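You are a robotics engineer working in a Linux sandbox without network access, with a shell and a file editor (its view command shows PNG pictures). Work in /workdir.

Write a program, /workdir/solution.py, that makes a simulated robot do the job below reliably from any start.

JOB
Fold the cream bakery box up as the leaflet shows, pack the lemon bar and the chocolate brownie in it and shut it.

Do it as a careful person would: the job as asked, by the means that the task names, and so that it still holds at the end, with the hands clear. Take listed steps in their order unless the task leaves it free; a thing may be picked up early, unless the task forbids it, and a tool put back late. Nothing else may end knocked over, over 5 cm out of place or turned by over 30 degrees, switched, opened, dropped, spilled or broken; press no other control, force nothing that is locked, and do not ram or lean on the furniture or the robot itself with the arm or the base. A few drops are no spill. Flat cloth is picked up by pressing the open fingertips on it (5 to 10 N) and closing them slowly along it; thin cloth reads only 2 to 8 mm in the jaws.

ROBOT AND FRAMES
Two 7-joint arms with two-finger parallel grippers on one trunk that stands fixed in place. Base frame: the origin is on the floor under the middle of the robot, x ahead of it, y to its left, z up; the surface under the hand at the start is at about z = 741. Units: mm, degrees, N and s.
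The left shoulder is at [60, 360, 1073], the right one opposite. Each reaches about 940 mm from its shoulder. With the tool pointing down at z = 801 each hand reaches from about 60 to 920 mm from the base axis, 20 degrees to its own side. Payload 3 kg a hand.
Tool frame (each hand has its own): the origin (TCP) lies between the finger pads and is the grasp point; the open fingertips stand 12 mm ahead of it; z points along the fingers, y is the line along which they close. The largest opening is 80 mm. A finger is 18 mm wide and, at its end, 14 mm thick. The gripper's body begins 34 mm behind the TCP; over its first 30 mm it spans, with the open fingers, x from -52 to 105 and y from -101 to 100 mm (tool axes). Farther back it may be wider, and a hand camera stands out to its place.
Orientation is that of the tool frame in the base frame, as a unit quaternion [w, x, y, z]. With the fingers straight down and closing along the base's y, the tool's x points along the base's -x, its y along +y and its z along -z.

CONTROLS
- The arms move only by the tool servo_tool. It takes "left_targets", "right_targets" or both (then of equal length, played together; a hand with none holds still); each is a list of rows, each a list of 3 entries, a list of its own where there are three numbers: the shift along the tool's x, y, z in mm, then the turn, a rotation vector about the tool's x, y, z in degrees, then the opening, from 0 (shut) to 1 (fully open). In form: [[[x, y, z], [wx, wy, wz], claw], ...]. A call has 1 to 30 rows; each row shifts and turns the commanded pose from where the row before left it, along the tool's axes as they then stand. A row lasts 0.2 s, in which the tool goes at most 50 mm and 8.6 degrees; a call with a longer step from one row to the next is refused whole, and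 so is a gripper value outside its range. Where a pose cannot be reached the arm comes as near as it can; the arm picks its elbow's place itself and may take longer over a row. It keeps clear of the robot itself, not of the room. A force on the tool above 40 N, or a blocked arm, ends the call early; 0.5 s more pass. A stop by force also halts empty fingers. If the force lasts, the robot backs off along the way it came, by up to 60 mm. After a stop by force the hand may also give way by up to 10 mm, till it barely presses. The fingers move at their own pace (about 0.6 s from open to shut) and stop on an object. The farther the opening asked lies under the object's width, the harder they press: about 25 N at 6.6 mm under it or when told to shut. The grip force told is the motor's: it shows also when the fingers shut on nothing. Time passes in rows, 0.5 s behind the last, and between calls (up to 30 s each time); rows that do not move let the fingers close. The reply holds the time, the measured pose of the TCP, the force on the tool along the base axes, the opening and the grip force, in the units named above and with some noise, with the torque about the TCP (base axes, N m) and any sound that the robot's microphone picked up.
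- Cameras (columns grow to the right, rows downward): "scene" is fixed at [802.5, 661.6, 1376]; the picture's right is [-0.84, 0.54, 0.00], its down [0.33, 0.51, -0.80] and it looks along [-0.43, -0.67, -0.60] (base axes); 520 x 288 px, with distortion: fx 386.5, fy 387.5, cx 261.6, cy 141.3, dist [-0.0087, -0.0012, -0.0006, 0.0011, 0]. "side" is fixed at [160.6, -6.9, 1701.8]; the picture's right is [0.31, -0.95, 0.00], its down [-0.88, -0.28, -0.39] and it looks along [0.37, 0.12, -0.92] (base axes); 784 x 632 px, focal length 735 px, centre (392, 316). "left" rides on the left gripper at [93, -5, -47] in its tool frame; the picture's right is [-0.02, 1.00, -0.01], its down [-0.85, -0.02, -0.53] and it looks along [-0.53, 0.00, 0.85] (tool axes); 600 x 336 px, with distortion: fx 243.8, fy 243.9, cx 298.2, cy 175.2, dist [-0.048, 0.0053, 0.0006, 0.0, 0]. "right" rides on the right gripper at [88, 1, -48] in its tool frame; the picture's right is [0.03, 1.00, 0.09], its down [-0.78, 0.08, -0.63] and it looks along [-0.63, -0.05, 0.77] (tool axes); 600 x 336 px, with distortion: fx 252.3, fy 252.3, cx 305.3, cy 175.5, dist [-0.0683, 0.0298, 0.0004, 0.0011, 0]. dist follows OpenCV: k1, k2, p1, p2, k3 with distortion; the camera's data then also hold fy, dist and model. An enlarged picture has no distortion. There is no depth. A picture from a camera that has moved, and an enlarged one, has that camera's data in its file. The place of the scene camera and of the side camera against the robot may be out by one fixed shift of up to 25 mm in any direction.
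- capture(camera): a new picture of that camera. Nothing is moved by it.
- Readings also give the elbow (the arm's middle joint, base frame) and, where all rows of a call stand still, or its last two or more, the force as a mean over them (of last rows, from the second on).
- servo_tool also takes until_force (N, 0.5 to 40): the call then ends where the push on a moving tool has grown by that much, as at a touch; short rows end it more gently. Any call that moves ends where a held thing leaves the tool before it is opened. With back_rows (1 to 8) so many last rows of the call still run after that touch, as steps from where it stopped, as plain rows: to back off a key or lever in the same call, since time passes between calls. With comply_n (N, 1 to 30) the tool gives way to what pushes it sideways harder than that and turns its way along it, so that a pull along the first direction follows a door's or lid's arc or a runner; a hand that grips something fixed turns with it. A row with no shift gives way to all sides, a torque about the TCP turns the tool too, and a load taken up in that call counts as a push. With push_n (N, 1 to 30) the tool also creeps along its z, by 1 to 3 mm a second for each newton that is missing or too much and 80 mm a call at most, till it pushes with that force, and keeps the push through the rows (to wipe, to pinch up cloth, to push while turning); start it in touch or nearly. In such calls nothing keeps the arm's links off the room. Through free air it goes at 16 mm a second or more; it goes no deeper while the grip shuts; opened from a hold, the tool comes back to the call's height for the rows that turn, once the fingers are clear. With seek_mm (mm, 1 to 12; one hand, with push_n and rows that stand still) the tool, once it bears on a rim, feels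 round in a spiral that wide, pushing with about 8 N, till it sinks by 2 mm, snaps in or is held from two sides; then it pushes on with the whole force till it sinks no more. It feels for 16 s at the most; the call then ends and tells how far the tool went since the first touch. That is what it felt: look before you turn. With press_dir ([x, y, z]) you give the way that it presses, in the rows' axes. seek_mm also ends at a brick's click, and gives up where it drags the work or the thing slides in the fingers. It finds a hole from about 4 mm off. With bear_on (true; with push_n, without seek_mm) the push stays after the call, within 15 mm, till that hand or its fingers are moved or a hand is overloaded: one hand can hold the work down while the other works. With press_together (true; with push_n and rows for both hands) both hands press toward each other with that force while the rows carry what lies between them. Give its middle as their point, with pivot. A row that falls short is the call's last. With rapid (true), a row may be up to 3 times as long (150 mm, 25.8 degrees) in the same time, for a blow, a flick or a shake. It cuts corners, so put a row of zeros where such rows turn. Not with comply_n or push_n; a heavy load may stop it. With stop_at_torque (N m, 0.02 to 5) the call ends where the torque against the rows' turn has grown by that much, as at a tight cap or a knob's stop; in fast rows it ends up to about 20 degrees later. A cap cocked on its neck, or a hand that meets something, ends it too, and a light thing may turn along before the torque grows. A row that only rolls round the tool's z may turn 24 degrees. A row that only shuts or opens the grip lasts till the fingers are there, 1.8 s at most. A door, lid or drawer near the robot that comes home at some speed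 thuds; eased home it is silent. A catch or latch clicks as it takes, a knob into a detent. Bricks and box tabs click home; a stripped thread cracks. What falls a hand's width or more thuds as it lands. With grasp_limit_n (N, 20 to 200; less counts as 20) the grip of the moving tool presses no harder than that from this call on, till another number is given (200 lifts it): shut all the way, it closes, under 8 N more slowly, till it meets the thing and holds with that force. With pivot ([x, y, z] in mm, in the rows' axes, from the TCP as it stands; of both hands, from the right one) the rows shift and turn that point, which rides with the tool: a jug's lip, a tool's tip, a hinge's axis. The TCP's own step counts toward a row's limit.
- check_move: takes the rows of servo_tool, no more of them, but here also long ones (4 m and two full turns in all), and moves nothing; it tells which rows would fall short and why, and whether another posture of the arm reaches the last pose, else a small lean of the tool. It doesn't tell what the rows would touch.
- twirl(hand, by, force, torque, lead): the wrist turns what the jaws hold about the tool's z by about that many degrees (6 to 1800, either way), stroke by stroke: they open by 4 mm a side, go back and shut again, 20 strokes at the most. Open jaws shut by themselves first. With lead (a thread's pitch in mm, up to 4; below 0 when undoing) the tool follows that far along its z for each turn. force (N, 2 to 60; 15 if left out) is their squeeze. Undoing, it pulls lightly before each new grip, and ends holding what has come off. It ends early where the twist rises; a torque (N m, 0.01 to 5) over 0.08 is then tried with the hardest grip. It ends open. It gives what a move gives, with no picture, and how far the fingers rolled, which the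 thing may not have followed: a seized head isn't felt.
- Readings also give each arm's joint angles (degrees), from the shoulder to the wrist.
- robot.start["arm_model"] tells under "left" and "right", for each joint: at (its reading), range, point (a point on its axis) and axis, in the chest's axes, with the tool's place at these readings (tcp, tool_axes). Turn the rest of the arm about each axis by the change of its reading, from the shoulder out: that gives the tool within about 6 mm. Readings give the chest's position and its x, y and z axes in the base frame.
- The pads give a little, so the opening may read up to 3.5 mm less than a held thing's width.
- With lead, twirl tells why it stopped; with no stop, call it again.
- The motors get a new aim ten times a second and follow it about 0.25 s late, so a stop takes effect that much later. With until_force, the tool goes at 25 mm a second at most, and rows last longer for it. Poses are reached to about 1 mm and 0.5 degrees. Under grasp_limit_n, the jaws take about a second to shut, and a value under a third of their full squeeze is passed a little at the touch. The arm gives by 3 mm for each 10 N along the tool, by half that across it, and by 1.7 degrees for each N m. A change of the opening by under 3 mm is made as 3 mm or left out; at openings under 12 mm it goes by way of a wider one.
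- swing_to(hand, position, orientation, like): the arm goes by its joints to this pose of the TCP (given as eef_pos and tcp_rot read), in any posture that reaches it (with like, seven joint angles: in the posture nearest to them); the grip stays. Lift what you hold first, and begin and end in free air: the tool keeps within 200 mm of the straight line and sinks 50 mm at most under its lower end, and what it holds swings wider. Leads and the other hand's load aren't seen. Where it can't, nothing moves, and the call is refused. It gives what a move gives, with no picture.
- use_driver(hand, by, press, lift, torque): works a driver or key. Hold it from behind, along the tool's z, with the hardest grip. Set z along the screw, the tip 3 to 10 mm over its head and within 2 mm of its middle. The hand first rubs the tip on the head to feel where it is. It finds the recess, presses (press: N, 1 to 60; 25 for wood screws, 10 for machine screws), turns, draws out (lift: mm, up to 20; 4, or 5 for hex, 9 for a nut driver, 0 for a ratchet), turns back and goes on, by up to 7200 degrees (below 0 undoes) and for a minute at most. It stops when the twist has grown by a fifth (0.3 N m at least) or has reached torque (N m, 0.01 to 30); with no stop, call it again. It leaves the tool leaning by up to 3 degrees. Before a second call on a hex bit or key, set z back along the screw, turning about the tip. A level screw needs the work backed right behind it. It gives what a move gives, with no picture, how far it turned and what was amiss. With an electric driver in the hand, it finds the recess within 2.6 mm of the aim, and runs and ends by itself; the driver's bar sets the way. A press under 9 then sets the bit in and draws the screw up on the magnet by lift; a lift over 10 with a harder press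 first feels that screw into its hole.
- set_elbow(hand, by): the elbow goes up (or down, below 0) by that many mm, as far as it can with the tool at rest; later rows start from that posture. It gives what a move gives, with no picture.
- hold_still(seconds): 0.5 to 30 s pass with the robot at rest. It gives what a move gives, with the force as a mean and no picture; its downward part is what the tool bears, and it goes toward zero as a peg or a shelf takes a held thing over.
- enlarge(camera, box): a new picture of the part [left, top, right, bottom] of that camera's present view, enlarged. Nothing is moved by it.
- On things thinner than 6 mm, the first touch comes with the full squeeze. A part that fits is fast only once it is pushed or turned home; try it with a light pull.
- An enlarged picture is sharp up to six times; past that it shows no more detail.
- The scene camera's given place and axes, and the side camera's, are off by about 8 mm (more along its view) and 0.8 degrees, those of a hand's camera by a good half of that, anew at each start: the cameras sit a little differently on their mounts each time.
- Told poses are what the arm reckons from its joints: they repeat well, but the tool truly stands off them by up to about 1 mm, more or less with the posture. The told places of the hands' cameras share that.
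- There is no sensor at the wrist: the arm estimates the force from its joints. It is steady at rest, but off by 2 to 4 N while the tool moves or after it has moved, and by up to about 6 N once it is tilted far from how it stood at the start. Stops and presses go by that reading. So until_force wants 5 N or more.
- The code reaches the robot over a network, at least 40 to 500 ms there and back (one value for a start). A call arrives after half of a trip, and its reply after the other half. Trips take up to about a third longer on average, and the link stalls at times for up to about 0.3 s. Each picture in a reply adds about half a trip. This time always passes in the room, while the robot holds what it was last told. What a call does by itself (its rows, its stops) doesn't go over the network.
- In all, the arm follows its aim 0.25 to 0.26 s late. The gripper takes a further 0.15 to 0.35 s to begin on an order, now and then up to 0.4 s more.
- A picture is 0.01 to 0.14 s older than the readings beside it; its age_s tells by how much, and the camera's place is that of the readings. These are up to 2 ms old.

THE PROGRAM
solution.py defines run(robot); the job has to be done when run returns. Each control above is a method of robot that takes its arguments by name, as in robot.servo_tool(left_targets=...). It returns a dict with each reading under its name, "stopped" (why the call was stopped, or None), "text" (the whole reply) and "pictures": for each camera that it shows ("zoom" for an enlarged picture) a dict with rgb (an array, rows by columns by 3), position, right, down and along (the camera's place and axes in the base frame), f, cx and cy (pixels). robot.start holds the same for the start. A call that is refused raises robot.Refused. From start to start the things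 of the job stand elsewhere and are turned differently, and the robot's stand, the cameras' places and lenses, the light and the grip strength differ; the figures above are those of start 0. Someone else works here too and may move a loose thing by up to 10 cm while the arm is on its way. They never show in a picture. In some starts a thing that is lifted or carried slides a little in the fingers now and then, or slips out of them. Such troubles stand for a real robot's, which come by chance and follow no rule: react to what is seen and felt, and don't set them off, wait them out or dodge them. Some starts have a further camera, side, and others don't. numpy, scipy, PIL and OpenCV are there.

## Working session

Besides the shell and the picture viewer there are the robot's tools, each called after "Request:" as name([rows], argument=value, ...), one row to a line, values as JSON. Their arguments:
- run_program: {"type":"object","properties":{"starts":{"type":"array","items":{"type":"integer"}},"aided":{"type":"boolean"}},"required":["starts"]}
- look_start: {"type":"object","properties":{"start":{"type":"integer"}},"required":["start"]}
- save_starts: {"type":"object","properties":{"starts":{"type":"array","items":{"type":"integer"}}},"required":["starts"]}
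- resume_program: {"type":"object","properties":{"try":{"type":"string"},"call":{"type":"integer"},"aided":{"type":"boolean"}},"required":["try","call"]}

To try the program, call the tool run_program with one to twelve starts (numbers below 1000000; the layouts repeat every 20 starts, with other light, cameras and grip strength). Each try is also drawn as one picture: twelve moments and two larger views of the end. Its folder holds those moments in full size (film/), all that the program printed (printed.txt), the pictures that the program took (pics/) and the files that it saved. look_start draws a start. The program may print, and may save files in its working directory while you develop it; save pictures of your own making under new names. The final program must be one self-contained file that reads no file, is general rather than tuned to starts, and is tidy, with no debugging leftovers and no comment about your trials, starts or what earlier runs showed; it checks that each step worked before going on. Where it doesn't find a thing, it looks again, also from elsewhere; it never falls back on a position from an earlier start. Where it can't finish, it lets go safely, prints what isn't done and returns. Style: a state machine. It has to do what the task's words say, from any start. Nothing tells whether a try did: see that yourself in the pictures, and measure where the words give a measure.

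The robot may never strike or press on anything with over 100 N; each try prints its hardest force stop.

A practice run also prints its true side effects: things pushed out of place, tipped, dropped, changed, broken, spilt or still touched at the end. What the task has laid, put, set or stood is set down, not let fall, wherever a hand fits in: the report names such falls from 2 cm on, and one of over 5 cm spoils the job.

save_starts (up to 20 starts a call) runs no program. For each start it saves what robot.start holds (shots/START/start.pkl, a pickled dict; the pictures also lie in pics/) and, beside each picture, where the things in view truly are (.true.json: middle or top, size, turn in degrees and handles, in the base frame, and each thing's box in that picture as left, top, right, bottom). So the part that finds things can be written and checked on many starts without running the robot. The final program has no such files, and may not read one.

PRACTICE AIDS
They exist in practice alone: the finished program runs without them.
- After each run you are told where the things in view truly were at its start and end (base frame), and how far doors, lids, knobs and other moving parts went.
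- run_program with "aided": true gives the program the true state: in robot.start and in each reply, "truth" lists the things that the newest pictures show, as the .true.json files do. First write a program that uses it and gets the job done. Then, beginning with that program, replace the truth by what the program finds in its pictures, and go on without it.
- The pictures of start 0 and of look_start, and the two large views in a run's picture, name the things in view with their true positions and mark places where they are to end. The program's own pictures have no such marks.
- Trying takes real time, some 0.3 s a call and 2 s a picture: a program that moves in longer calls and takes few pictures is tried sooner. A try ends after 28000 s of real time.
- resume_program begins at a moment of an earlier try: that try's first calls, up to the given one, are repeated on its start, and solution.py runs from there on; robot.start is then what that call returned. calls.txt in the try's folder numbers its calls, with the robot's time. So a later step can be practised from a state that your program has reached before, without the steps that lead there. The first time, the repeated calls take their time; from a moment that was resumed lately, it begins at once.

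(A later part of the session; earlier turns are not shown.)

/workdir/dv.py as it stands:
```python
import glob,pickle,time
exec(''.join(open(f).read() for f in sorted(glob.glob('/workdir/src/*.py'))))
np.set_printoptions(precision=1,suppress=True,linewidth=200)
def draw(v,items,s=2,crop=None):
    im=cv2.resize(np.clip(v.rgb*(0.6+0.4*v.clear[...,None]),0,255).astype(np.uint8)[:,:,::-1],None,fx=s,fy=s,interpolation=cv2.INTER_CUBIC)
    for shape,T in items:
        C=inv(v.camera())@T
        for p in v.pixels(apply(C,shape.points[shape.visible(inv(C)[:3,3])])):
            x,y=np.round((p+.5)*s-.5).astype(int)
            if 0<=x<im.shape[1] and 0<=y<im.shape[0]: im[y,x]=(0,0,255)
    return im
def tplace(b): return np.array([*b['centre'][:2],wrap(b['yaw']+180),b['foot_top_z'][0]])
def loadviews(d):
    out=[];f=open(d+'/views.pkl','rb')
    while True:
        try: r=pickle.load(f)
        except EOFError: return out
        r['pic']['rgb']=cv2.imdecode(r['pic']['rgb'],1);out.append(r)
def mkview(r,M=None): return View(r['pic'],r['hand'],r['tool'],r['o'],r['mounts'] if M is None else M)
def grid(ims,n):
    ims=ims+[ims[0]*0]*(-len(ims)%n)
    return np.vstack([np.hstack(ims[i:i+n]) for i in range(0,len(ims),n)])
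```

Request:
run_program(starts=[101,102,103,104,105,108,109,111,114,118])

```text
start 101: the program ran to its end; ended at 933 s after 422 calls; force stops 0; side effects: none; picture: runs/081_start101/film.png
truly, at the start (base frame, mm): cream bakery box middle [601.0, -16.0, 749.0], turned 162.0 degrees; lemon bar middle [518.0, 229.0, 771.0], turned -4.0 degrees; cream bakery box inside top [600.0, -18.0, 750.0], turned 162.0 degrees; chocolate brownie middle [414.0, 250.0, 771.0], turned -78.0 degrees; serving board middle [471.0, 261.0, 752.0], turned -97.0 degrees; cream bakery box back wall middle [571.0, -110.0, 749.0], turned to -0.0 degrees (shut 90.0, open 0.0); cream bakery box right back ear middle [473.0, -77.0, 749.0], turned to 0.0 degrees (shut 90.0, open 0.0); cream bakery box lid middle [542.0, -198.0, 749.0], turned to 0.0 degrees (shut 90.0, open 0.0); cream bakery box right lid wing middle [452.0, -172.0, 749.0], turned to 0.0 degrees (shut 90.0, open 0.0); cream bakery box left back ear middle [669.0, -141.0, 749.0], turned to 0.0 degrees (shut 90.0, open 0.0); cream bakery box right side middle [503.0, 16.0, 749.0], turned to 0.0 degrees (shut 90.0, open 0.0); cream bakery box left lid wing middle [630.0, -229.0, 749.0], turned to 0.0 degrees (shut 90.0, open 0.0); cream bakery box left side middle [699.0, -48.0, 749.0], turned to 0.0 degrees (shut 90.0, open 0.0); cream bakery box lid flap middle [515.0, -282.0, 749.0], turned to 0.0 degrees (shut 90.0, open 0.0); cream bakery box front wall middle [631.0, 77.0, 749.0], turned to -0.0 degrees (shut 90.0, open 0.0); cream bakery box right front ear middle [534.0, 111.0, 749.0], turned to -0.0 degrees (shut 90.0, open 0.0)
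truly, at the end (base frame, mm): cream bakery box middle [571.0, -70.0, 749.0], turned 153.0 degrees; lemon bar middle [538.0, -56.0, 764.0], turned 62.0 degrees; cream bakery box inside top [571.0, -71.0, 750.0], turned 153.0 degrees; chocolate brownie middle [599.0, -88.0, 764.0], turned -117.0 degrees; serving board middle [471.0, 261.0, 752.0], turned -97.0 degrees
truly, parts that move: cream bakery box back wall turns from 90 (shut) to 0 (open) degrees: -0 at the start, -0.2 to 90.6 on the way, 90.6 at the end; cream bakery box right back ear turns from 90 (shut) to 0 (open) degrees: 0 at the start, -27.9 to 163.7 on the way, 90 at the end; cream bakery box lid turns from 90 (shut) to 0 (open) degrees: 0 at the start, -0.9 to 90.1 on the way, 90.1 at the end; cream bakery box right lid wing turns from 90 (shut) to 0 (open) degrees: 0 at the start, 0 to 98.8 on the way, 87.3 at the end; cream bakery box left back ear turns from 90 (shut) to 0 (open) degrees: 0 at the start, -26.9 to 162.9 on the way, 90 at the end; cream bakery box right side turns from 90 (shut) to 0 (open) degrees: 0 at the start, 0 to 146.3 on the way, 89 at the end; cream bakery box left lid wing turns from 90 (shut) to 0 (open) degrees: 0 at the start, 0 to 102.8 on the way, 87.3 at the end; cream bakery box left side turns from 90 (shut) to 0 (open) degrees: 0 at the start, 0 to 145.6 on the way, 89 at the end

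start 102: the program ran to its end; ended at 929 s after 455 calls; force stops 0; side effects: none; picture: runs/081_start102/film.png
truly, at the start (base frame, mm): cream bakery box middle [545.0, 0.0, 743.0], turned -157.0 degrees; lemon bar middle [559.0, 285.0, 764.0], turned 97.0 degrees; cream bakery box inside top [545.0, -1.0, 744.0], turned -157.0 degrees; chocolate brownie middle [647.0, 271.0, 764.0], turned 80.0 degrees; cream bakery box back wall middle [583.0, -90.0, 743.0], turned to -0.0 degrees (shut 90.0, open 0.0); cream bakery box left side middle [640.0, 40.0, 743.0], turned to 0.0 degrees (shut 90.0, open 0.0); cream bakery box left back ear middle [677.0, -50.0, 743.0], turned to 0.0 degrees (shut 90.0, open 0.0); cream bakery box right side middle [450.0, -40.0, 743.0], turned to 0.0 degrees (shut 90.0, open 0.0); cream bakery box right back ear middle [488.0, -130.0, 743.0], turned to 0.0 degrees (shut 90.0, open 0.0); serving board middle [595.0, 283.0, 746.0], turned -96.0 degrees; cream bakery box lid middle [619.0, -176.0, 743.0], turned to 0.0 degrees (shut 90.0, open 0.0); cream bakery box front wall middle [507.0, 91.0, 743.0], turned to -0.0 degrees (shut 90.0, open 0.0); bakery box leaflet middle [836.0, -90.0, 874.0], turned -77.0 degrees; cream bakery box wall top middle [497.0, 114.0, 743.0], turned to -0.0 degrees (shut 90.0, open 0.0); cream bakery box left lid wing middle [706.0, -142.0, 743.0], turned to 0.0 degrees (shut 90.0, open 0.0); cream bakery box right lid wing middle [534.0, -215.0, 743.0], turned to 0.0 degrees (shut 90.0, open 0.0)
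truly, at the end (base frame, mm): cream bakery box middle [553.0, -37.0, 743.0], turned 136.0 degrees; lemon bar middle [527.0, -14.0, 757.0], turned 46.0 degrees; cream bakery box inside top [552.0, -38.0, 744.0], turned 136.0 degrees; chocolate brownie middle [577.0, -62.0, 757.0], turned 46.0 degrees; serving board middle [595.0, 283.0, 746.0], turned -96.0 degrees
truly, parts that move: cream bakery box back wall turns from 90 (shut) to 0 (open) degrees: -0 at the start, -0.1 to 90.6 on the way, 90.6 at the end; cream bakery box left side turns from 90 (shut) to 0 (open) degrees: 0 at the start, 0 to 146.5 on the way, 89 at the end; cream bakery box left back ear turns from 90 (shut) to 0 (open) degrees: 0 at the start, -27.9 to 162.1 on the way, 90 at the end; cream bakery box right side turns from 90 (shut) to 0 (open) degrees: 0 at the start, 0 to 146.4 on the way, 89 at the end; cream bakery box right back ear turns from 90 (shut) to 0 (open) degrees: 0 at the start, -27.9 to 164 on the way, 90 at the end; cream bakery box lid turns from 90 (shut) to 0 (open) degrees: 0 at the start, -0.2 to 90 on the way, 90 at the end; cream bakery box front wall turns from 90 (shut) to 0 (open) degrees: -0 at the start, -0.1 to 90.9 on the way, 89.3 at the end; cream bakery box wall top turns from 90 (shut) to 0 (open) degrees: -0 at the start, -0.2 to 98.1 on the way, 84.2 at the end

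start 103: the program ran to its end; ended at 1080 s after 496 calls; force stops 0; side effects: none; picture: runs/081_start103/film.png
truly, at the start (base frame, mm): cream bakery box middle [494.0, -135.0, 738.0], turned -163.0 degrees; lemon bar middle [453.0, 141.0, 759.0], turned 85.0 degrees; cream bakery box inside top [495.0, -137.0, 740.0], turned -163.0 degrees; chocolate brownie middle [527.0, 157.0, 759.0], turned 102.0 degrees; serving board middle [493.0, 158.0, 742.0], turned -83.0 degrees; cream bakery box lid middle [551.0, -318.0, 738.0], turned to 0.0 degrees (shut 90.0, open 0.0); cream bakery box left front ear middle [563.0, -9.0, 738.0], turned to -0.0 degrees (shut 90.0, open 0.0); cream bakery box lid flap middle [577.0, -402.0, 738.0], turned to 0.0 degrees (shut 90.0, open 0.0); cream bakery box left lid wing middle [641.0, -293.0, 738.0], turned to 0.0 degrees (shut 90.0, open 0.0); cream bakery box back wall middle [523.0, -229.0, 738.0], turned to -0.0 degrees (shut 90.0, open 0.0); cream bakery box right lid wing middle [463.0, -348.0, 738.0], turned to 0.0 degrees (shut 90.0, open 0.0); cream bakery box left back ear middle [621.0, -198.0, 738.0], turned to 0.0 degrees (shut 90.0, open 0.0); cream bakery box right back ear middle [425.0, -259.0, 738.0], turned to 0.0 degrees (shut 90.0, open 0.0); cream bakery box inner wall middle [450.0, 6.0, 738.0], turned to 0.0 degrees (shut 90.0, open 0.0); cream bakery box wall top middle [458.0, -18.0, 738.0], turned to -0.0 degrees (shut 90.0, open 0.0); cream bakery box front wall middle [465.0, -41.0, 738.0], turned to -0.0 degrees (shut 90.0, open 0.0)
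truly, at the end (base frame, mm): cream bakery box middle [487.0, -72.0, 738.0], turned 144.0 degrees; lemon bar middle [455.0, -54.0, 752.0], turned 54.0 degrees; cream bakery box inside top [486.0, -73.0, 740.0], turned 144.0 degrees; chocolate brownie middle [513.0, -94.0, 752.0], turned 54.0 degrees; cream bakery box left back ear middle [490.0, -165.0, 760.0], turned to 90.0 degrees (shut 90.0, open 0.0)
truly, parts that move: cream bakery box lid turns from 90 (shut) to 0 (open) degrees: 0 at the start, -0.1 to 90.2 on the way, 90.2 at the end; cream bakery box left front ear turns from 90 (shut) to 0 (open) degrees: -0 at the start, -31.3 to 163.2 on the way, 89.5 at the end; cream bakery box lid flap turns from 90 (shut) to 0 (open) degrees: 0 at the start, 0 to 162.2 on the way, 97 at the end; cream bakery box left lid wing turns from 90 (shut) to 0 (open) degrees: 0 at the start, 0 to 105.7 on the way, 87.3 at the end; cream bakery box back wall turns from 90 (shut) to 0 (open) degrees: -0 at the start, -0.1 to 90.6 on the way, 90.6 at the end; cream bakery box right lid wing turns from 90 (shut) to 0 (open) degrees: 0 at the start, 0 to 98.6 on the way, 87.3 at the end; cream bakery box left back ear turns from 90 (shut) to 0 (open) degrees: 0 at the start, -31.2 to 162 on the way, 90 at the end; cream bakery box right back ear turns from 90 (shut) to 0 (open) degrees: 0 at the start, -27.9 to 165 on the way, 90 at the end
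Could not pack the first bar: the lemon bar is not in the fingers.

start 104: the program ran to its end; ended at 987 s after 505 calls; force stops 0; side effects: none; picture: runs/081_start104/film.png
truly, at the start (base frame, mm): cream bakery box middle [657.0, -197.0, 734.0], turned -168.0 degrees; lemon bar middle [627.0, 179.0, 756.0], turned -96.0 degrees; cream bakery box inside top [658.0, -199.0, 735.0], turned -168.0 degrees; chocolate brownie middle [561.0, 142.0, 756.0], turned 98.0 degrees; cream bakery box right back ear middle [577.0, -314.0, 734.0], turned to 0.0 degrees (shut 90.0, open 0.0); cream bakery box right side middle [556.0, -219.0, 734.0], turned to 0.0 degrees (shut 90.0, open 0.0); cream bakery box back wall middle [678.0, -293.0, 734.0], turned to -0.0 degrees (shut 90.0, open 0.0); cream bakery box right lid wing middle [607.0, -406.0, 734.0], turned to 0.0 degrees (shut 90.0, open 0.0); cream bakery box right front ear middle [535.0, -121.0, 734.0], turned to -0.0 degrees (shut 90.0, open 0.0); cream bakery box lid middle [698.0, -384.0, 734.0], turned to 0.0 degrees (shut 90.0, open 0.0); cream bakery box front wall middle [636.0, -101.0, 734.0], turned to -0.0 degrees (shut 90.0, open 0.0); cream bakery box wall top middle [631.0, -77.0, 734.0], turned to -0.0 degrees (shut 90.0, open 0.0); serving board middle [591.0, 163.0, 737.0], turned -49.0 degrees; cream bakery box left back ear middle [778.0, -270.0, 734.0], turned to 0.0 degrees (shut 90.0, open 0.0); cream bakery box left side middle [758.0, -175.0, 734.0], turned to 0.0 degrees (shut 90.0, open 0.0); cream bakery box inner wall middle [626.0, -53.0, 734.0], turned to 0.0 degrees (shut 90.0, open 0.0)
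truly, at the end (base frame, mm): cream bakery box middle [642.0, -61.0, 734.0], turned 127.0 degrees; lemon bar middle [618.0, -34.0, 749.0], turned -142.0 degrees; cream bakery box inside top [641.0, -62.0, 735.0], turned 127.0 degrees; chocolate brownie middle [661.0, -89.0, 749.0], turned 37.0 degrees
truly, parts that move: cream bakery box right back ear turns from 90 (shut) to 0 (open) degrees: 0 at the start, -22.3 to 164.2 on the way, 90 at the end; cream bakery box right side turns from 90 (shut) to 0 (open) degrees: 0 at the start, 0 to 143.9 on the way, 89.1 at the end; cream bakery box back wall turns from 90 (shut) to 0 (open) degrees: -0 at the start, -0 to 90.6 on the way, 90.6 at the end; cream bakery box right lid wing turns from 90 (shut) to 0 (open) degrees: 0 at the start, 0 to 98 on the way, 87.3 at the end; cream bakery box right front ear turns from 90 (shut) to 0 (open) degrees: -0 at the start, -22.3 to 164.6 on the way, 89.5 at the end; cream bakery box lid turns from 90 (shut) to 0 (open) degrees: 0 at the start, -0.1 to 90.3 on the way, 90.3 at the end; cream bakery box front wall turns from 90 (shut) to 0 (open) degrees: -0 at the start, -0.1 to 90.9 on the way, 89.4 at the end; cream bakery box wall top turns from 90 (shut) to 0 (open) degrees: -0 at the start, -0.1 to 93.4 on the way, 82.5 at the end
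Could not pack the second bar: the brownie is not in the fingers.

start 105: the program ran to its end; ended at 956 s after 467 calls; force stops 1, the hardest at 41 N; side effects: none; picture: runs/081_start105/film.png
truly, at the start (base frame, mm): cream bakery box middle [442.0, -194.0, 747.0], turned 146.0 degrees; lemon bar middle [543.0, 98.0, 770.0], turned 2.0 degrees; cream bakery box inside top [441.0, -196.0, 749.0], turned 146.0 degrees; chocolate brownie middle [447.0, 92.0, 770.0], turned 99.0 degrees; cream bakery box left back ear middle [473.0, -333.0, 747.0], turned to 0.0 degrees (shut 90.0, open 0.0); cream bakery box left side middle [527.0, -252.0, 747.0], turned to 0.0 degrees (shut 90.0, open 0.0); cream bakery box back wall middle [387.0, -276.0, 747.0], turned to -0.0 degrees (shut 90.0, open 0.0); cream bakery box left lid wing middle [411.0, -408.0, 747.0], turned to 0.0 degrees (shut 90.0, open 0.0); serving board middle [501.0, 83.0, 751.0], turned -85.0 degrees; cream bakery box lid middle [335.0, -353.0, 747.0], turned to 0.0 degrees (shut 90.0, open 0.0); cream bakery box left front ear middle [583.0, -168.0, 747.0], turned to -0.0 degrees (shut 90.0, open 0.0); cream bakery box front wall middle [496.0, -113.0, 747.0], turned to -0.0 degrees (shut 90.0, open 0.0); cream bakery box right back ear middle [302.0, -218.0, 747.0], turned to 0.0 degrees (shut 90.0, open 0.0); cream bakery box right side middle [356.0, -137.0, 747.0], turned to 0.0 degrees (shut 90.0, open 0.0); cream bakery box wall top middle [510.0, -92.0, 747.0], turned to 0.0 degrees (shut 90.0, open 0.0); bakery box leaflet middle [780.0, -269.0, 878.0], turned -96.0 degrees
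truly, at the end (base frame, mm): cream bakery box middle [466.0, -147.0, 747.0], turned 153.0 degrees; lemon bar middle [433.0, -134.0, 763.0], turned 62.0 degrees; cream bakery box inside top [465.0, -149.0, 749.0], turned 153.0 degrees; chocolate brownie middle [494.0, -166.0, 763.0], turned 62.0 degrees; cream bakery box left back ear middle [483.0, -238.0, 769.0], turned to 90.0 degrees (shut 90.0, open 0.0); cream bakery box back wall middle [431.0, -215.0, 769.0], turned to 90.6 degrees (shut 90.0, open 0.0); cream bakery box right back ear middle [381.0, -186.0, 769.0], turned to 90.0 degrees (shut 90.0, open 0.0); cream bakery box lid middle [464.0, -151.0, 789.0], turned to 90.1 degrees (shut 90.0, open 0.0); cream bakery box left lid wing middle [534.0, -185.0, 773.0], turned to 87.3 degrees (shut 90.0, open 0.0); cream bakery box left side middle [539.0, -185.0, 769.0], turned to 89.1 degrees (shut 90.0, open 0.0)
truly, parts that move: cream bakery box left back ear turns from 90 (shut) to 0 (open) degrees: 0 at the start, -36.9 to 162.8 on the way, 90 at the end; cream bakery box left side turns from 90 (shut) to 0 (open) degrees: 0 at the start, 0 to 148.6 on the way, 89.1 at the end; cream bakery box back wall turns from 90 (shut) to 0 (open) degrees: -0 at the start, -0.5 to 90.6 on the way, 90.6 at the end; cream bakery box left lid wing turns from 90 (shut) to 0 (open) degrees: 0 at the start, 0 to 104.7 on the way, 87.3 at the end; cream bakery box lid turns from 90 (shut) to 0 (open) degrees: 0 at the start, -0.2 to 90.1 on the way, 90.1 at the end; cream bakery box left front ear turns from 90 (shut) to 0 (open) degrees: -0 at the start, -37 to 161.8 on the way, 89.5 at the end; cream bakery box front wall turns from 90 (shut) to 0 (open) degrees: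 -0 at the start, -0.1 to 90.8 on the way, 89.3 at the end; cream bakery box right back ear turns from 90 (shut) to 0 (open) degrees: 0 at the start, -31.8 to 162.3 on the way, 90 at the end

start 108: the program ran to its end; ended at 956 s after 417 calls; force stops 0; side effects: none; picture: runs/081_start108/film.png
truly, at the start (base frame, mm): cream bakery box middle [671.0, -143.0, 744.0], turned -163.0 degrees; lemon bar middle [623.0, 113.0, 767.0], turned -167.0 degrees; cream bakery box inside top [671.0, -144.0, 745.0], turned -163.0 degrees; chocolate brownie middle [530.0, 163.0, 767.0], turned -124.0 degrees; cream bakery box right back ear middle [601.0, -266.0, 744.0], turned to 0.0 degrees (shut 90.0, open 0.0); cream bakery box right lid wing middle [639.0, -356.0, 744.0], turned to 0.0 degrees (shut 90.0, open 0.0); cream bakery box back wall middle [700.0, -237.0, 744.0], turned to -0.0 degrees (shut 90.0, open 0.0); cream bakery box lid middle [727.0, -326.0, 744.0], turned to 0.0 degrees (shut 90.0, open 0.0); cream bakery box right side middle [572.0, -173.0, 744.0], turned to 0.0 degrees (shut 90.0, open 0.0); cream bakery box lid flap middle [753.0, -410.0, 744.0], turned to 0.0 degrees (shut 90.0, open 0.0); cream bakery box left lid wing middle [817.0, -301.0, 744.0], turned to 0.0 degrees (shut 90.0, open 0.0); cream bakery box left back ear middle [798.0, -206.0, 744.0], turned to 0.0 degrees (shut 90.0, open 0.0); cream bakery box right front ear middle [543.0, -77.0, 744.0], turned to -0.0 degrees (shut 90.0, open 0.0); serving board middle [587.0, 141.0, 748.0], turned -107.0 degrees; cream bakery box left side middle [770.0, -112.0, 744.0], turned to 0.0 degrees (shut 90.0, open 0.0); cream bakery box front wall middle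 [642.0, -49.0, 744.0], turned to -0.0 degrees (shut 90.0, open 0.0)
truly, at the end (base frame, mm): cream bakery box middle [635.0, -99.0, 744.0], turned 134.0 degrees; lemon bar middle [608.0, -76.0, 760.0], turned -137.0 degrees; cream bakery box inside top [633.0, -100.0, 745.0], turned 134.0 degrees; chocolate brownie middle [657.0, -126.0, 760.0], turned -137.0 degrees
truly, parts that move: cream bakery box right back ear turns from 90 (shut) to 0 (open) degrees: 0 at the start, -25.7 to 162 on the way, 90 at the end; cream bakery box right lid wing turns from 90 (shut) to 0 (open) degrees: 0 at the start, 0 to 100.6 on the way, 87.3 at the end; cream bakery box back wall turns from 90 (shut) to 0 (open) degrees: -0 at the start, -0.1 to 90.6 on the way, 90.6 at the end; cream bakery box lid turns from 90 (shut) to 0 (open) degrees: 0 at the start, -1.2 to 90.2 on the way, 90.2 at the end; cream bakery box right side turns from 90 (shut) to 0 (open) degrees: 0 at the start, 0 to 145.2 on the way, 89.1 at the end; cream bakery box lid flap turns from 90 (shut) to 0 (open) degrees: 0 at the start, 0 to 159.3 on the way, 95.2 at the end; cream bakery box left lid wing turns from 90 (shut) to 0 (open) degrees: 0 at the start, 0 to 103.8 on the way, 87.3 at the end; cream bakery box left back ear turns from 90 (shut) to 0 (open) degrees: 0 at the start, -26 to 165 on the way, 90 at the end

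start 109: the program ran to its end; ended at 987 s after 464 calls; force stops 0; side effects: none; picture: runs/081_start109/film.png
truly, at the start (base frame, mm): cream bakery box middle [473.0, -159.0, 751.0], turned 177.0 degrees; lemon bar middle [546.0, 210.0, 772.0], turned -58.0 degrees; cream bakery box inside top [473.0, -160.0, 752.0], turned 177.0 degrees; chocolate brownie middle [587.0, 124.0, 772.0], turned -146.0 degrees; cream bakery box left side middle [576.0, -164.0, 751.0], turned to 0.0 degrees (shut 90.0, open 0.0); cream bakery box left back ear middle [570.0, -262.0, 751.0], turned to 0.0 degrees (shut 90.0, open 0.0); cream bakery box back wall middle [468.0, -257.0, 751.0], turned to -0.0 degrees (shut 90.0, open 0.0); serving board middle [570.0, 170.0, 754.0], turned -148.0 degrees; cream bakery box left lid wing middle [556.0, -357.0, 751.0], turned to 0.0 degrees (shut 90.0, open 0.0); cream bakery box lid middle [463.0, -350.0, 751.0], turned to -0.0 degrees (shut 90.0, open 0.0); cream bakery box front wall middle [478.0, -61.0, 751.0], turned to -0.0 degrees (shut 90.0, open 0.0); cream bakery box left front ear middle [581.0, -64.0, 751.0], turned to -0.0 degrees (shut 90.0, open 0.0); cream bakery box right side middle [370.0, -153.0, 751.0], turned to 0.0 degrees (shut 90.0, open 0.0); cream bakery box right back ear middle [365.0, -251.0, 751.0], turned to 0.0 degrees (shut 90.0, open 0.0); cream bakery box wall top middle [479.0, -36.0, 751.0], turned to -0.0 degrees (shut 90.0, open 0.0); cream bakery box inner wall middle [480.0, -11.0, 751.0], turned to 0.0 degrees (shut 90.0, open 0.0)
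truly, at the end (base frame, mm): cream bakery box middle [525.0, -61.0, 751.0], turned 138.0 degrees; lemon bar middle [498.0, -40.0, 766.0], turned -133.0 degrees; cream bakery box inside top [524.0, -63.0, 752.0], turned 138.0 degrees; chocolate brownie middle [549.0, -87.0, 766.0], turned -133.0 degrees; cream bakery box left back ear middle [518.0, -154.0, 773.0], turned to 90.0 degrees (shut 90.0, open 0.0)
truly, parts that move: cream bakery box left side turns from 90 (shut) to 0 (open) degrees: 0 at the start, 0 to 146.6 on the way, 89.1 at the end; cream bakery box left back ear turns from 90 (shut) to 0 (open) degrees: 0 at the start, -28.1 to 163.1 on the way, 90 at the end; cream bakery box back wall turns from 90 (shut) to 0 (open) degrees: -0 at the start, -0.1 to 90.6 on the way, 90.6 at the end; cream bakery box left lid wing turns from 90 (shut) to 0 (open) degrees: 0 at the start, 0 to 104.9 on the way, 87.3 at the end; cream bakery box lid turns from 90 (shut) to 0 (open) degrees: -0 at the start, -1.3 to 90.4 on the way, 90.4 at the end; cream bakery box front wall turns from 90 (shut) to 0 (open) degrees: -0 at the start, -0.1 to 90.8 on the way, 89.3 at the end; cream bakery box left front ear turns from 90 (shut) to 0 (open) degrees: -0 at the start, -28.2 to 161.5 on the way, 89.5 at the end; cream bakery box right side turns from 90 (shut) to 0 (open) degrees: 0 at the start, 0 to 146.3 on the way, 89.1 at the end

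start 111: the program ran to its end; ended at 979 s after 463 calls; force stops 0; side effects: none; picture: runs/081_start111/film.png
truly, at the start (base frame, mm): cream bakery box middle [431.0, -256.0, 742.0], turned 170.0 degrees; lemon bar middle [377.0, 27.0, 763.0], turned -87.0 degrees; cream bakery box inside top [431.0, -258.0, 743.0], turned 170.0 degrees; chocolate brownie middle [489.0, 34.0, 763.0], turned -120.0 degrees; cream bakery box left back ear middle [514.0, -371.0, 742.0], turned to 0.0 degrees (shut 90.0, open 0.0); cream bakery box left side middle [533.0, -275.0, 742.0], turned to 0.0 degrees (shut 90.0, open 0.0); bakery box leaflet middle [778.0, -271.0, 873.0], turned -84.0 degrees; cream bakery box left lid wing middle [488.0, -464.0, 742.0], turned to 0.0 degrees (shut 90.0, open 0.0); serving board middle [434.0, 47.0, 745.0], turned -86.0 degrees; cream bakery box back wall middle [413.0, -353.0, 742.0], turned to -0.0 degrees (shut 90.0, open 0.0); cream bakery box left front ear middle [551.0, -176.0, 742.0], turned to -0.0 degrees (shut 90.0, open 0.0); cream bakery box lid middle [396.0, -444.0, 742.0], turned to 0.0 degrees (shut 90.0, open 0.0); cream bakery box front wall middle [449.0, -160.0, 742.0], turned to -0.0 degrees (shut 90.0, open 0.0); cream bakery box inner wall middle [458.0, -111.0, 742.0], turned to 0.0 degrees (shut 90.0, open 0.0); cream bakery box wall top middle [453.0, -135.0, 742.0], turned to -0.0 degrees (shut 90.0, open 0.0); cream bakery box lid flap middle [380.0, -531.0, 742.0], turned to 0.0 degrees (shut 90.0, open 0.0)
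truly, at the end (base frame, mm): cream bakery box middle [445.0, -191.0, 742.0], turned 159.0 degrees; lemon bar middle [475.0, -207.0, 756.0], turned -111.0 degrees; cream bakery box inside top [444.0, -193.0, 743.0], turned 159.0 degrees; chocolate brownie middle [411.0, -182.0, 756.0], turned -111.0 degrees; cream bakery box left back ear middle [472.0, -280.0, 763.0], turned to 90.0 degrees (shut 90.0, open 0.0); cream bakery box back wall middle [417.0, -262.0, 763.0], turned to 90.6 degrees (shut 90.0, open 0.0); cream bakery box right back ear middle [365.0, -239.0, 763.0], turned to 90.0 degrees (shut 90.0, open 0.0); cream bakery box lid middle [443.0, -195.0, 784.0], turned to 90.3 degrees (shut 90.0, open 0.0); cream bakery box left lid wing middle [517.0, -221.0, 767.0], turned to 87.3 degrees (shut 90.0, open 0.0); cream bakery box left side middle [521.0, -221.0, 763.0], turned to 89.1 degrees (shut 90.0, open 0.0); cream bakery box right lid wing middle [372.0, -165.0, 767.0], turned to 87.3 degrees (shut 90.0, open 0.0); cream bakery box right side middle [368.0, -162.0, 763.0], turned to 89.1 degrees (shut 90.0, open 0.0); cream bakery box wall top middle [471.0, -122.0, 785.0], turned to 84.8 degrees (shut 90.0, open 0.0); cream bakery box lid flap middle [468.0, -131.0, 766.0], turned to 97.5 degrees (shut 90.0, open 0.0)
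truly, parts that move: cream bakery box left back ear turns from 90 (shut) to 0 (open) degrees: 0 at the start, -31.2 to 163.8 on the way, 90 at the end; cream bakery box left side turns from 90 (shut) to 0 (open) degrees: 0 at the start, 0 to 147.3 on the way, 89.1 at the end; cream bakery box left lid wing turns from 90 (shut) to 0 (open) degrees: 0 at the start, 0 to 104.2 on the way, 87.3 at the end; cream bakery box back wall turns from 90 (shut) to 0 (open) degrees: -0 at the start, -0.5 to 90.6 on the way, 90.6 at the end; cream bakery box left front ear turns from 90 (shut) to 0 (open) degrees: -0 at the start, -31.2 to 164.9 on the way, 89.5 at the end; cream bakery box lid turns from 90 (shut) to 0 (open) degrees: 0 at the start, -1.5 to 90.3 on the way, 90.3 at the end; cream bakery box front wall turns from 90 (shut) to 0 (open) degrees: -0 at the start, -0.1 to 90.7 on the way, 89.3 at the end; cream bakery box inner wall turns from 90 (shut) to 0 (open) degrees: 0 at the start, 0 to 107.5 on the way, 94.2 at the end

start 114: the program ran to its end; ended at 936 s after 447 calls; force stops 0; side effects: none; picture: runs/081_start114/film.png
truly, at the start (base frame, mm): cream bakery box middle [610.0, -189.0, 741.0], turned 127.0 degrees; lemon bar middle [567.0, 184.0, 762.0], turned 26.0 degrees; cream bakery box inside top [609.0, -190.0, 742.0], turned 127.0 degrees; chocolate brownie middle [598.0, 77.0, 762.0], turned 40.0 degrees; cream bakery box lid middle [458.0, -304.0, 741.0], turned to 0.0 degrees (shut 90.0, open 0.0); cream bakery box back wall middle [532.0, -248.0, 741.0], turned to -0.0 degrees (shut 90.0, open 0.0); cream bakery box right lid wing middle [399.0, -232.0, 741.0], turned to 0.0 degrees (shut 90.0, open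 0.0); cream bakery box right back ear middle [471.0, -166.0, 741.0], turned to 0.0 degrees (shut 90.0, open 0.0); cream bakery box left lid wing middle [512.0, -380.0, 741.0], turned to 0.0 degrees (shut 90.0, open 0.0); cream bakery box lid flap middle [387.0, -358.0, 741.0], turned to 0.0 degrees (shut 90.0, open 0.0); cream bakery box left back ear middle [594.0, -330.0, 741.0], turned to 0.0 degrees (shut 90.0, open 0.0); cream bakery box right side middle [548.0, -107.0, 741.0], turned to 0.0 degrees (shut 90.0, open 0.0); cream bakery box left side middle [673.0, -272.0, 741.0], turned to 0.0 degrees (shut 90.0, open 0.0); cream bakery box front wall middle [689.0, -130.0, 741.0], turned to -0.0 degrees (shut 90.0, open 0.0); serving board middle [591.0, 113.0, 744.0], turned 24.0 degrees; cream bakery box right front ear middle [629.0, -47.0, 741.0], turned to -0.0 degrees (shut 90.0, open 0.0)
truly, at the end (base frame, mm): cream bakery box middle [592.0, -148.0, 741.0], turned 149.0 degrees; lemon bar middle [619.0, -169.0, 755.0], turned 59.0 degrees; cream bakery box inside top [591.0, -149.0, 742.0], turned 149.0 degrees; chocolate brownie middle [560.0, -133.0, 755.0], turned 59.0 degrees; cream bakery box back wall middle [553.0, -214.0, 762.0], turned to 90.6 degrees (shut 90.0, open 0.0); cream bakery box left back ear middle [604.0, -240.0, 762.0], turned to 90.0 degrees (shut 90.0, open 0.0); cream bakery box right back ear middle [505.0, -181.0, 762.0], turned to 90.0 degrees (shut 90.0, open 0.0)
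truly, parts that move: cream bakery box lid turns from 90 (shut) to 0 (open) degrees: 0 at the start, -1.3 to 90.2 on the way, 90.2 at the end; cream bakery box back wall turns from 90 (shut) to 0 (open) degrees: -0 at the start, -0.1 to 90.6 on the way, 90.6 at the end; cream bakery box right lid wing turns from 90 (shut) to 0 (open) degrees: 0 at the start, 0 to 97.8 on the way, 87.3 at the end; cream bakery box right back ear turns from 90 (shut) to 0 (open) degrees: 0 at the start, -26.5 to 163.1 on the way, 90 at the end; cream bakery box left lid wing turns from 90 (shut) to 0 (open) degrees: 0 at the start, 0 to 104.9 on the way, 87.3 at the end; cream bakery box lid flap turns from 90 (shut) to 0 (open) degrees: 0 at the start, 0 to 161.6 on the way, 96.6 at the end; cream bakery box left back ear turns from 90 (shut) to 0 (open) degrees: 0 at the start, -27.4 to 162.2 on the way, 90 at the end; cream bakery box right side turns from 90 (shut) to 0 (open) degrees: 0 at the start, 0 to 145.5 on the way, 89.1 at the end

start 118: the program ran to its end; ended at 982 s after 448 calls; force stops 0; side effects: none; picture: runs/081_start118/film.png
truly, at the start (base frame, mm): cream bakery box middle [696.0, -218.0, 751.0], turned 178.0 degrees; lemon bar middle [623.0, 95.0, 773.0], turned 91.0 degrees; cream bakery box inside top [695.0, -219.0, 753.0], turned 178.0 degrees; chocolate brownie middle [539.0, 145.0, 773.0], turned -134.0 degrees; serving board middle [575.0, 121.0, 755.0], turned 70.0 degrees; cream bakery box right back ear middle [589.0, -312.0, 751.0], turned to 0.0 degrees (shut 90.0, open 0.0); cream bakery box right lid wing middle [596.0, -408.0, 751.0], turned to 0.0 degrees (shut 90.0, open 0.0); cream bakery box back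 wall middle [692.0, -316.0, 751.0], turned to -0.0 degrees (shut 90.0, open 0.0); cream bakery box right side middle [592.0, -214.0, 751.0], turned to 0.0 degrees (shut 90.0, open 0.0); cream bakery box lid middle [689.0, -409.0, 751.0], turned to 0.0 degrees (shut 90.0, open 0.0); cream bakery box lid flap middle [686.0, -497.0, 751.0], turned to 0.0 degrees (shut 90.0, open 0.0); cream bakery box left lid wing middle [782.0, -415.0, 751.0], turned to 0.0 degrees (shut 90.0, open 0.0); cream bakery box right front ear middle [596.0, -114.0, 751.0], turned to -0.0 degrees (shut 90.0, open 0.0); cream bakery box left back ear middle [795.0, -319.0, 751.0], turned to 0.0 degrees (shut 90.0, open 0.0); cream bakery box inner wall middle [700.0, -70.0, 751.0], turned to 0.0 degrees (shut 90.0, open 0.0); cream bakery box wall top middle [700.0, -94.0, 751.0], turned to -0.0 degrees (shut 90.0, open 0.0)
truly, at the end (base frame, mm): cream bakery box middle [602.0, -119.0, 751.0], turned 132.0 degrees; lemon bar middle [577.0, -96.0, 767.0], turned 41.0 degrees; cream bakery box inside top [601.0, -120.0, 753.0], turned 132.0 degrees; chocolate brownie middle [622.0, -146.0, 767.0], turned -139.0 degrees; cream bakery box left back ear middle [586.0, -211.0, 773.0], turned to 90.0 degrees (shut 90.0, open 0.0); cream bakery box back wall middle [545.0, -170.0, 773.0], turned to 90.6 degrees (shut 90.0, open 0.0)
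truly, parts that move: cream bakery box right back ear turns from 90 (shut) to 0 (open) degrees: 0 at the start, -24.7 to 162.6 on the way, 90 at the end; cream bakery box right lid wing turns from 90 (shut) to 0 (open) degrees: 0 at the start, 0 to 98.7 on the way, 87.3 at the end; cream bakery box back wall turns from 90 (shut) to 0 (open) degrees: -0 at the start, -0.1 to 90.6 on the way, 90.6 at the end; cream bakery box right side turns from 90 (shut) to 0 (open) degrees: 0 at the start, 0 to 144.8 on the way, 89 at the end; cream bakery box lid turns from 90 (shut) to 0 (open) degrees: 0 at the start, -0.5 to 89.9 on the way, 89.9 at the end; cream bakery box lid flap turns from 90 (shut) to 0 (open) degrees: 0 at the start, 0 to 160.9 on the way, 96.1 at the end; cream bakery box left lid wing turns from 90 (shut) to 0 (open) degrees: 0 at the start, 0 to 102.8 on the way, 87.3 at the end; cream bakery box right front ear turns from 90 (shut) to 0 (open) degrees: -0 at the start, -24.7 to 163.3 on the way, 89.5 at the end
```

View /workdir/runs/081_start103/film.png

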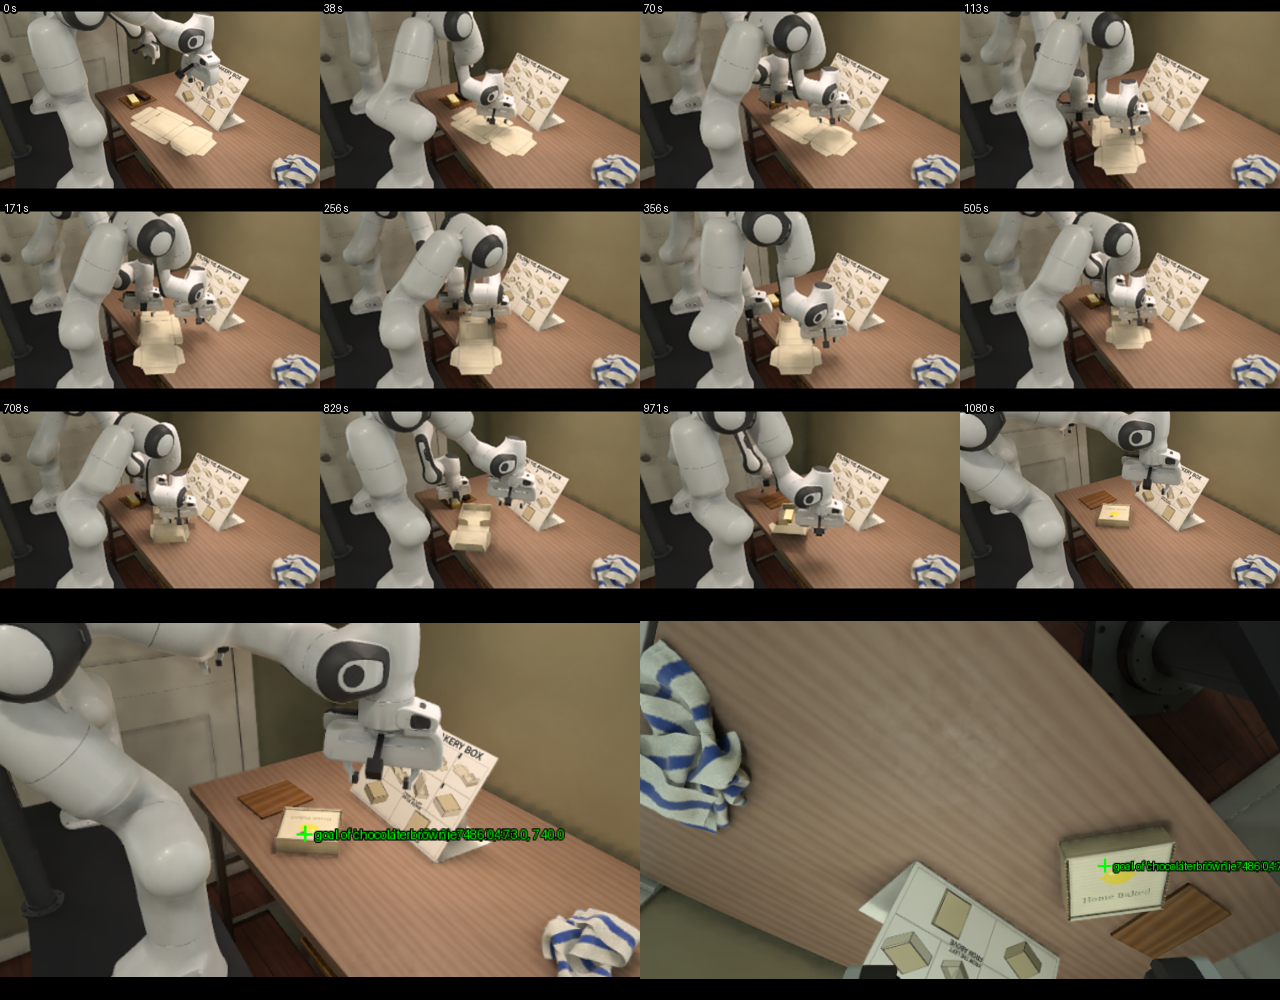

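```bash
cd /workdir && ls runs/081_start103 runs/081_start103/film && for s in 101 102 103 104 105 108 109 111 114 118; do echo "== $s"; cat runs/081_start$s/printed.txt; done; head -5 runs/081_start103/calls.txt; cat t14.py; grep -n -i "stop" runs/081_start105/calls.txt | head
```

```text
runs/081_start103:
calls.txt
film
film.png
pics
printed.txt
solution.py

runs/081_start103/film:
00_0s.png
01_38s.png
02_70s.png
03_113s.png
04_171s.png
05_256s.png
06_356s.png
07_505s.png
08_708s.png
09_829s.png
10_971s.png
11_1080s.png
== 101
== 102
== 103
Could not pack the first bar: the lemon bar is not in the fingers.
== 104
Could not pack the second bar: the brownie is not in the fingers.
== 105
== 108
== 109
== 111
== 114
== 118
1 2.3 s servo_tool
2 3.6 s hold_still
3 3.9 s capture
4 4.4 s capture
5 6.2 s servo_tool
from dv import *
import sys
R=loadviews(glob.glob('runs/'+sys.argv[1])[0]);ns=[int(a) for a in sys.argv[2:]]
ims=[cv2.putText(r['pic']['rgb'][:,:,::-1].copy(),str(r['n']),(5,20),0,0.6,(0,0,255),2) for r in R if r['n'] in ns]
cv2.imwrite('o.png',grid(ims,2))
```

```bash
cd /workdir && python3 - <<'E'
import cv2,numpy as np
ims=[]
for s in (101,102,103,104,105,108,109,111,114,118):
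    im=cv2.imread(f'runs/081_start{s}/film.png')[622:980,:640].copy()
    cv2.putText(im,str(s),(5,25),0,0.9,(0,0,255),2)
    ims.append(im)
ims+= [np.zeros_like(ims[0])]*2
cv2.imwrite('ends.png',np.vstack([np.hstack(ims[i:i+3]) for i in range(0,12,3)]))
E
awk '$2>810 && $2<890' runs/081_start103/calls.txt | tr '\n' ';'; echo; ls runs/081_start103/pics | grep png | tail -45 | tr '\n' ' '; echo; awk '$2>760 && $2<880' runs/081_start104/calls.txt | tr '\n' ';'; ls runs/081_start104/pics | grep png | tail -45 | tr '\n' ' '
```

```text
376 813.4 s servo_tool;377 814.7 s hold_still;378 815.0 s capture;379 819.3 s servo_tool;380 820.6 s hold_still;381 821.0 s capture;382 824.5 s servo_tool;383 825.6 s servo_tool;384 827.0 s hold_still;385 828.6 s servo_tool;386 830.4 s hold_still;387 831.7 s hold_still;388 833.0 s hold_still;389 834.2 s hold_still;390 836.8 s servo_tool;391 840.4 s servo_tool;392 840.8 s capture;393 841.2 s capture;394 845.9 s servo_tool;395 847.3 s servo_tool;396 850.1 s servo_tool;397 851.4 s swing_to;398 853.9 s servo_tool;399 855.2 s hold_still;400 855.5 s capture;401 856.0 s capture;402 859.9 s servo_tool;403 861.2 s hold_still;404 861.6 s capture;405 862.0 s capture;406 865.9 s servo_tool;407 868.3 s servo_tool;408 869.6 s hold_still;409 869.9 s capture;410 873.8 s servo_tool;411 875.2 s hold_still;412 875.5 s capture;413 879.3 s servo_tool;414 880.6 s hold_still;415 881.0 s capture;416 884.5 s servo_tool;417 885.5 s servo_tool;418 886.8 s hold_still;419 888.4 s servo_tool;
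328_left.png 329_right.png 347_left.png 348_right.png 354_left.png 355_right.png 366_left.png 367_right.png 371_left.png 372_right.png 377_left.png 381_left.png 384_left.png 403_left.png 404_right.png 416_left.png 417_right.png 420_left.png 421_right.png 425_left.png 428_left.png 431_left.png 443_left.png 444_right.png 451_left.png 452_right.png 455_left.png 456_right.png 460_left.png 464_left.png 467_left.png 478_left.png 479_right.png 485_left.png 486_right.png 493_left.png 494_right.png 509_left.png 510_right.png 516_left.png 517_right.png 534_left.png 535_right.png 547_left.png 548_right.png 
387 762.5 s servo_tool;388 762.6 s capture;389 762.7 s capture;390 764.5 s hold_still;391 765.6 s hold_still;392 766.7 s hold_still;393 767.8 s hold_still;394 768.8 s hold_still;395 769.9 s hold_still;396 771.3 s servo_tool;397 773.6 s servo_tool;398 774.7 s hold_still;399 774.7 s capture;400 774.9 s capture;401 776.6 s swing_to;402 778.1 s servo_tool;403 779.2 s hold_still;404 779.3 s capture;405 779.4 s capture;406 783.0 s servo_tool;407 784.9 s servo_tool;408 786.0 s hold_still;409 786.1 s capture;410 789.7 s servo_tool;411 790.8 s hold_still;412 790.8 s capture;413 794.9 s servo_tool;414 795.9 s hold_still;415 796.0 s capture;416 799.3 s servo_tool;417 800.0 s servo_tool;418 801.1 s hold_still;419 802.4 s servo_tool;420 804.0 s hold_still;421 805.0 s hold_still;422 806.1 s hold_still;423 807.2 s hold_still;424 808.5 s servo_tool;425 809.6 s hold_still;426 810.9 s servo_tool;427 812.4 s hold_still;428 813.5 s hold_still;429 814.6 s hold_still;430 815.7 s hold_still;431 817.9 s servo_tool;432 823.4 s servo_tool;433 823.5 s capture;434 823.6 s capture;435 828.1 s servo_tool;436 829.3 s servo_tool;437 831.8 s servo_tool;438 833.6 s swing_to;439 835.6 s servo_tool;440 836.7 s hold_still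;441 836.8 s capture;442 836.9 s capture;443 841.0 s servo_tool;444 842.4 s swing_to;445 843.7 s swing_to;446 845.3 s servo_tool;447 846.4 s hold_still;448 846.4 s capture;449 846.6 s capture;450 848.7 s servo_tool;451 853.7 s servo_tool;452 855.2 s servo_tool;453 856.6 s servo_tool;454 862.0 s servo_tool;455 865.6 s hold_still;456 867.8 s servo_tool;457 869.3 s servo_tool;458 870.3 s servo_tool;459 872.7 s servo_tool;460 874.0 s swing_to;461 876.0 s servo_tool;462 877.1 s hold_still;463 877.2 s capture;464 877.3 s capture;328_left.png 329_right.png 347_left.png 348_right.png 354_left.png 355_right.png 366_left.png 367_right.png 370_left.png 371_right.png 375_left.png 378_left.png 381_left.png 393_left.png 394_right.png 401_left.png 402_right.png 405_left.png 406_right.png 410_left.png 414_left.png 417_left.png 435_left.png 436_right.png 447_left.png 448_right.png 452_left.png 453_right.png 457_left.png 460_left.png 463_left.png 482_left.png 483_right.png 490_left.png 491_right.png 497_left.png 498_right.png 513_left.png 514_right.png 520_left.png 521_right.png 539_left.png 540_right.png 553_left.png 554_right.png 
```

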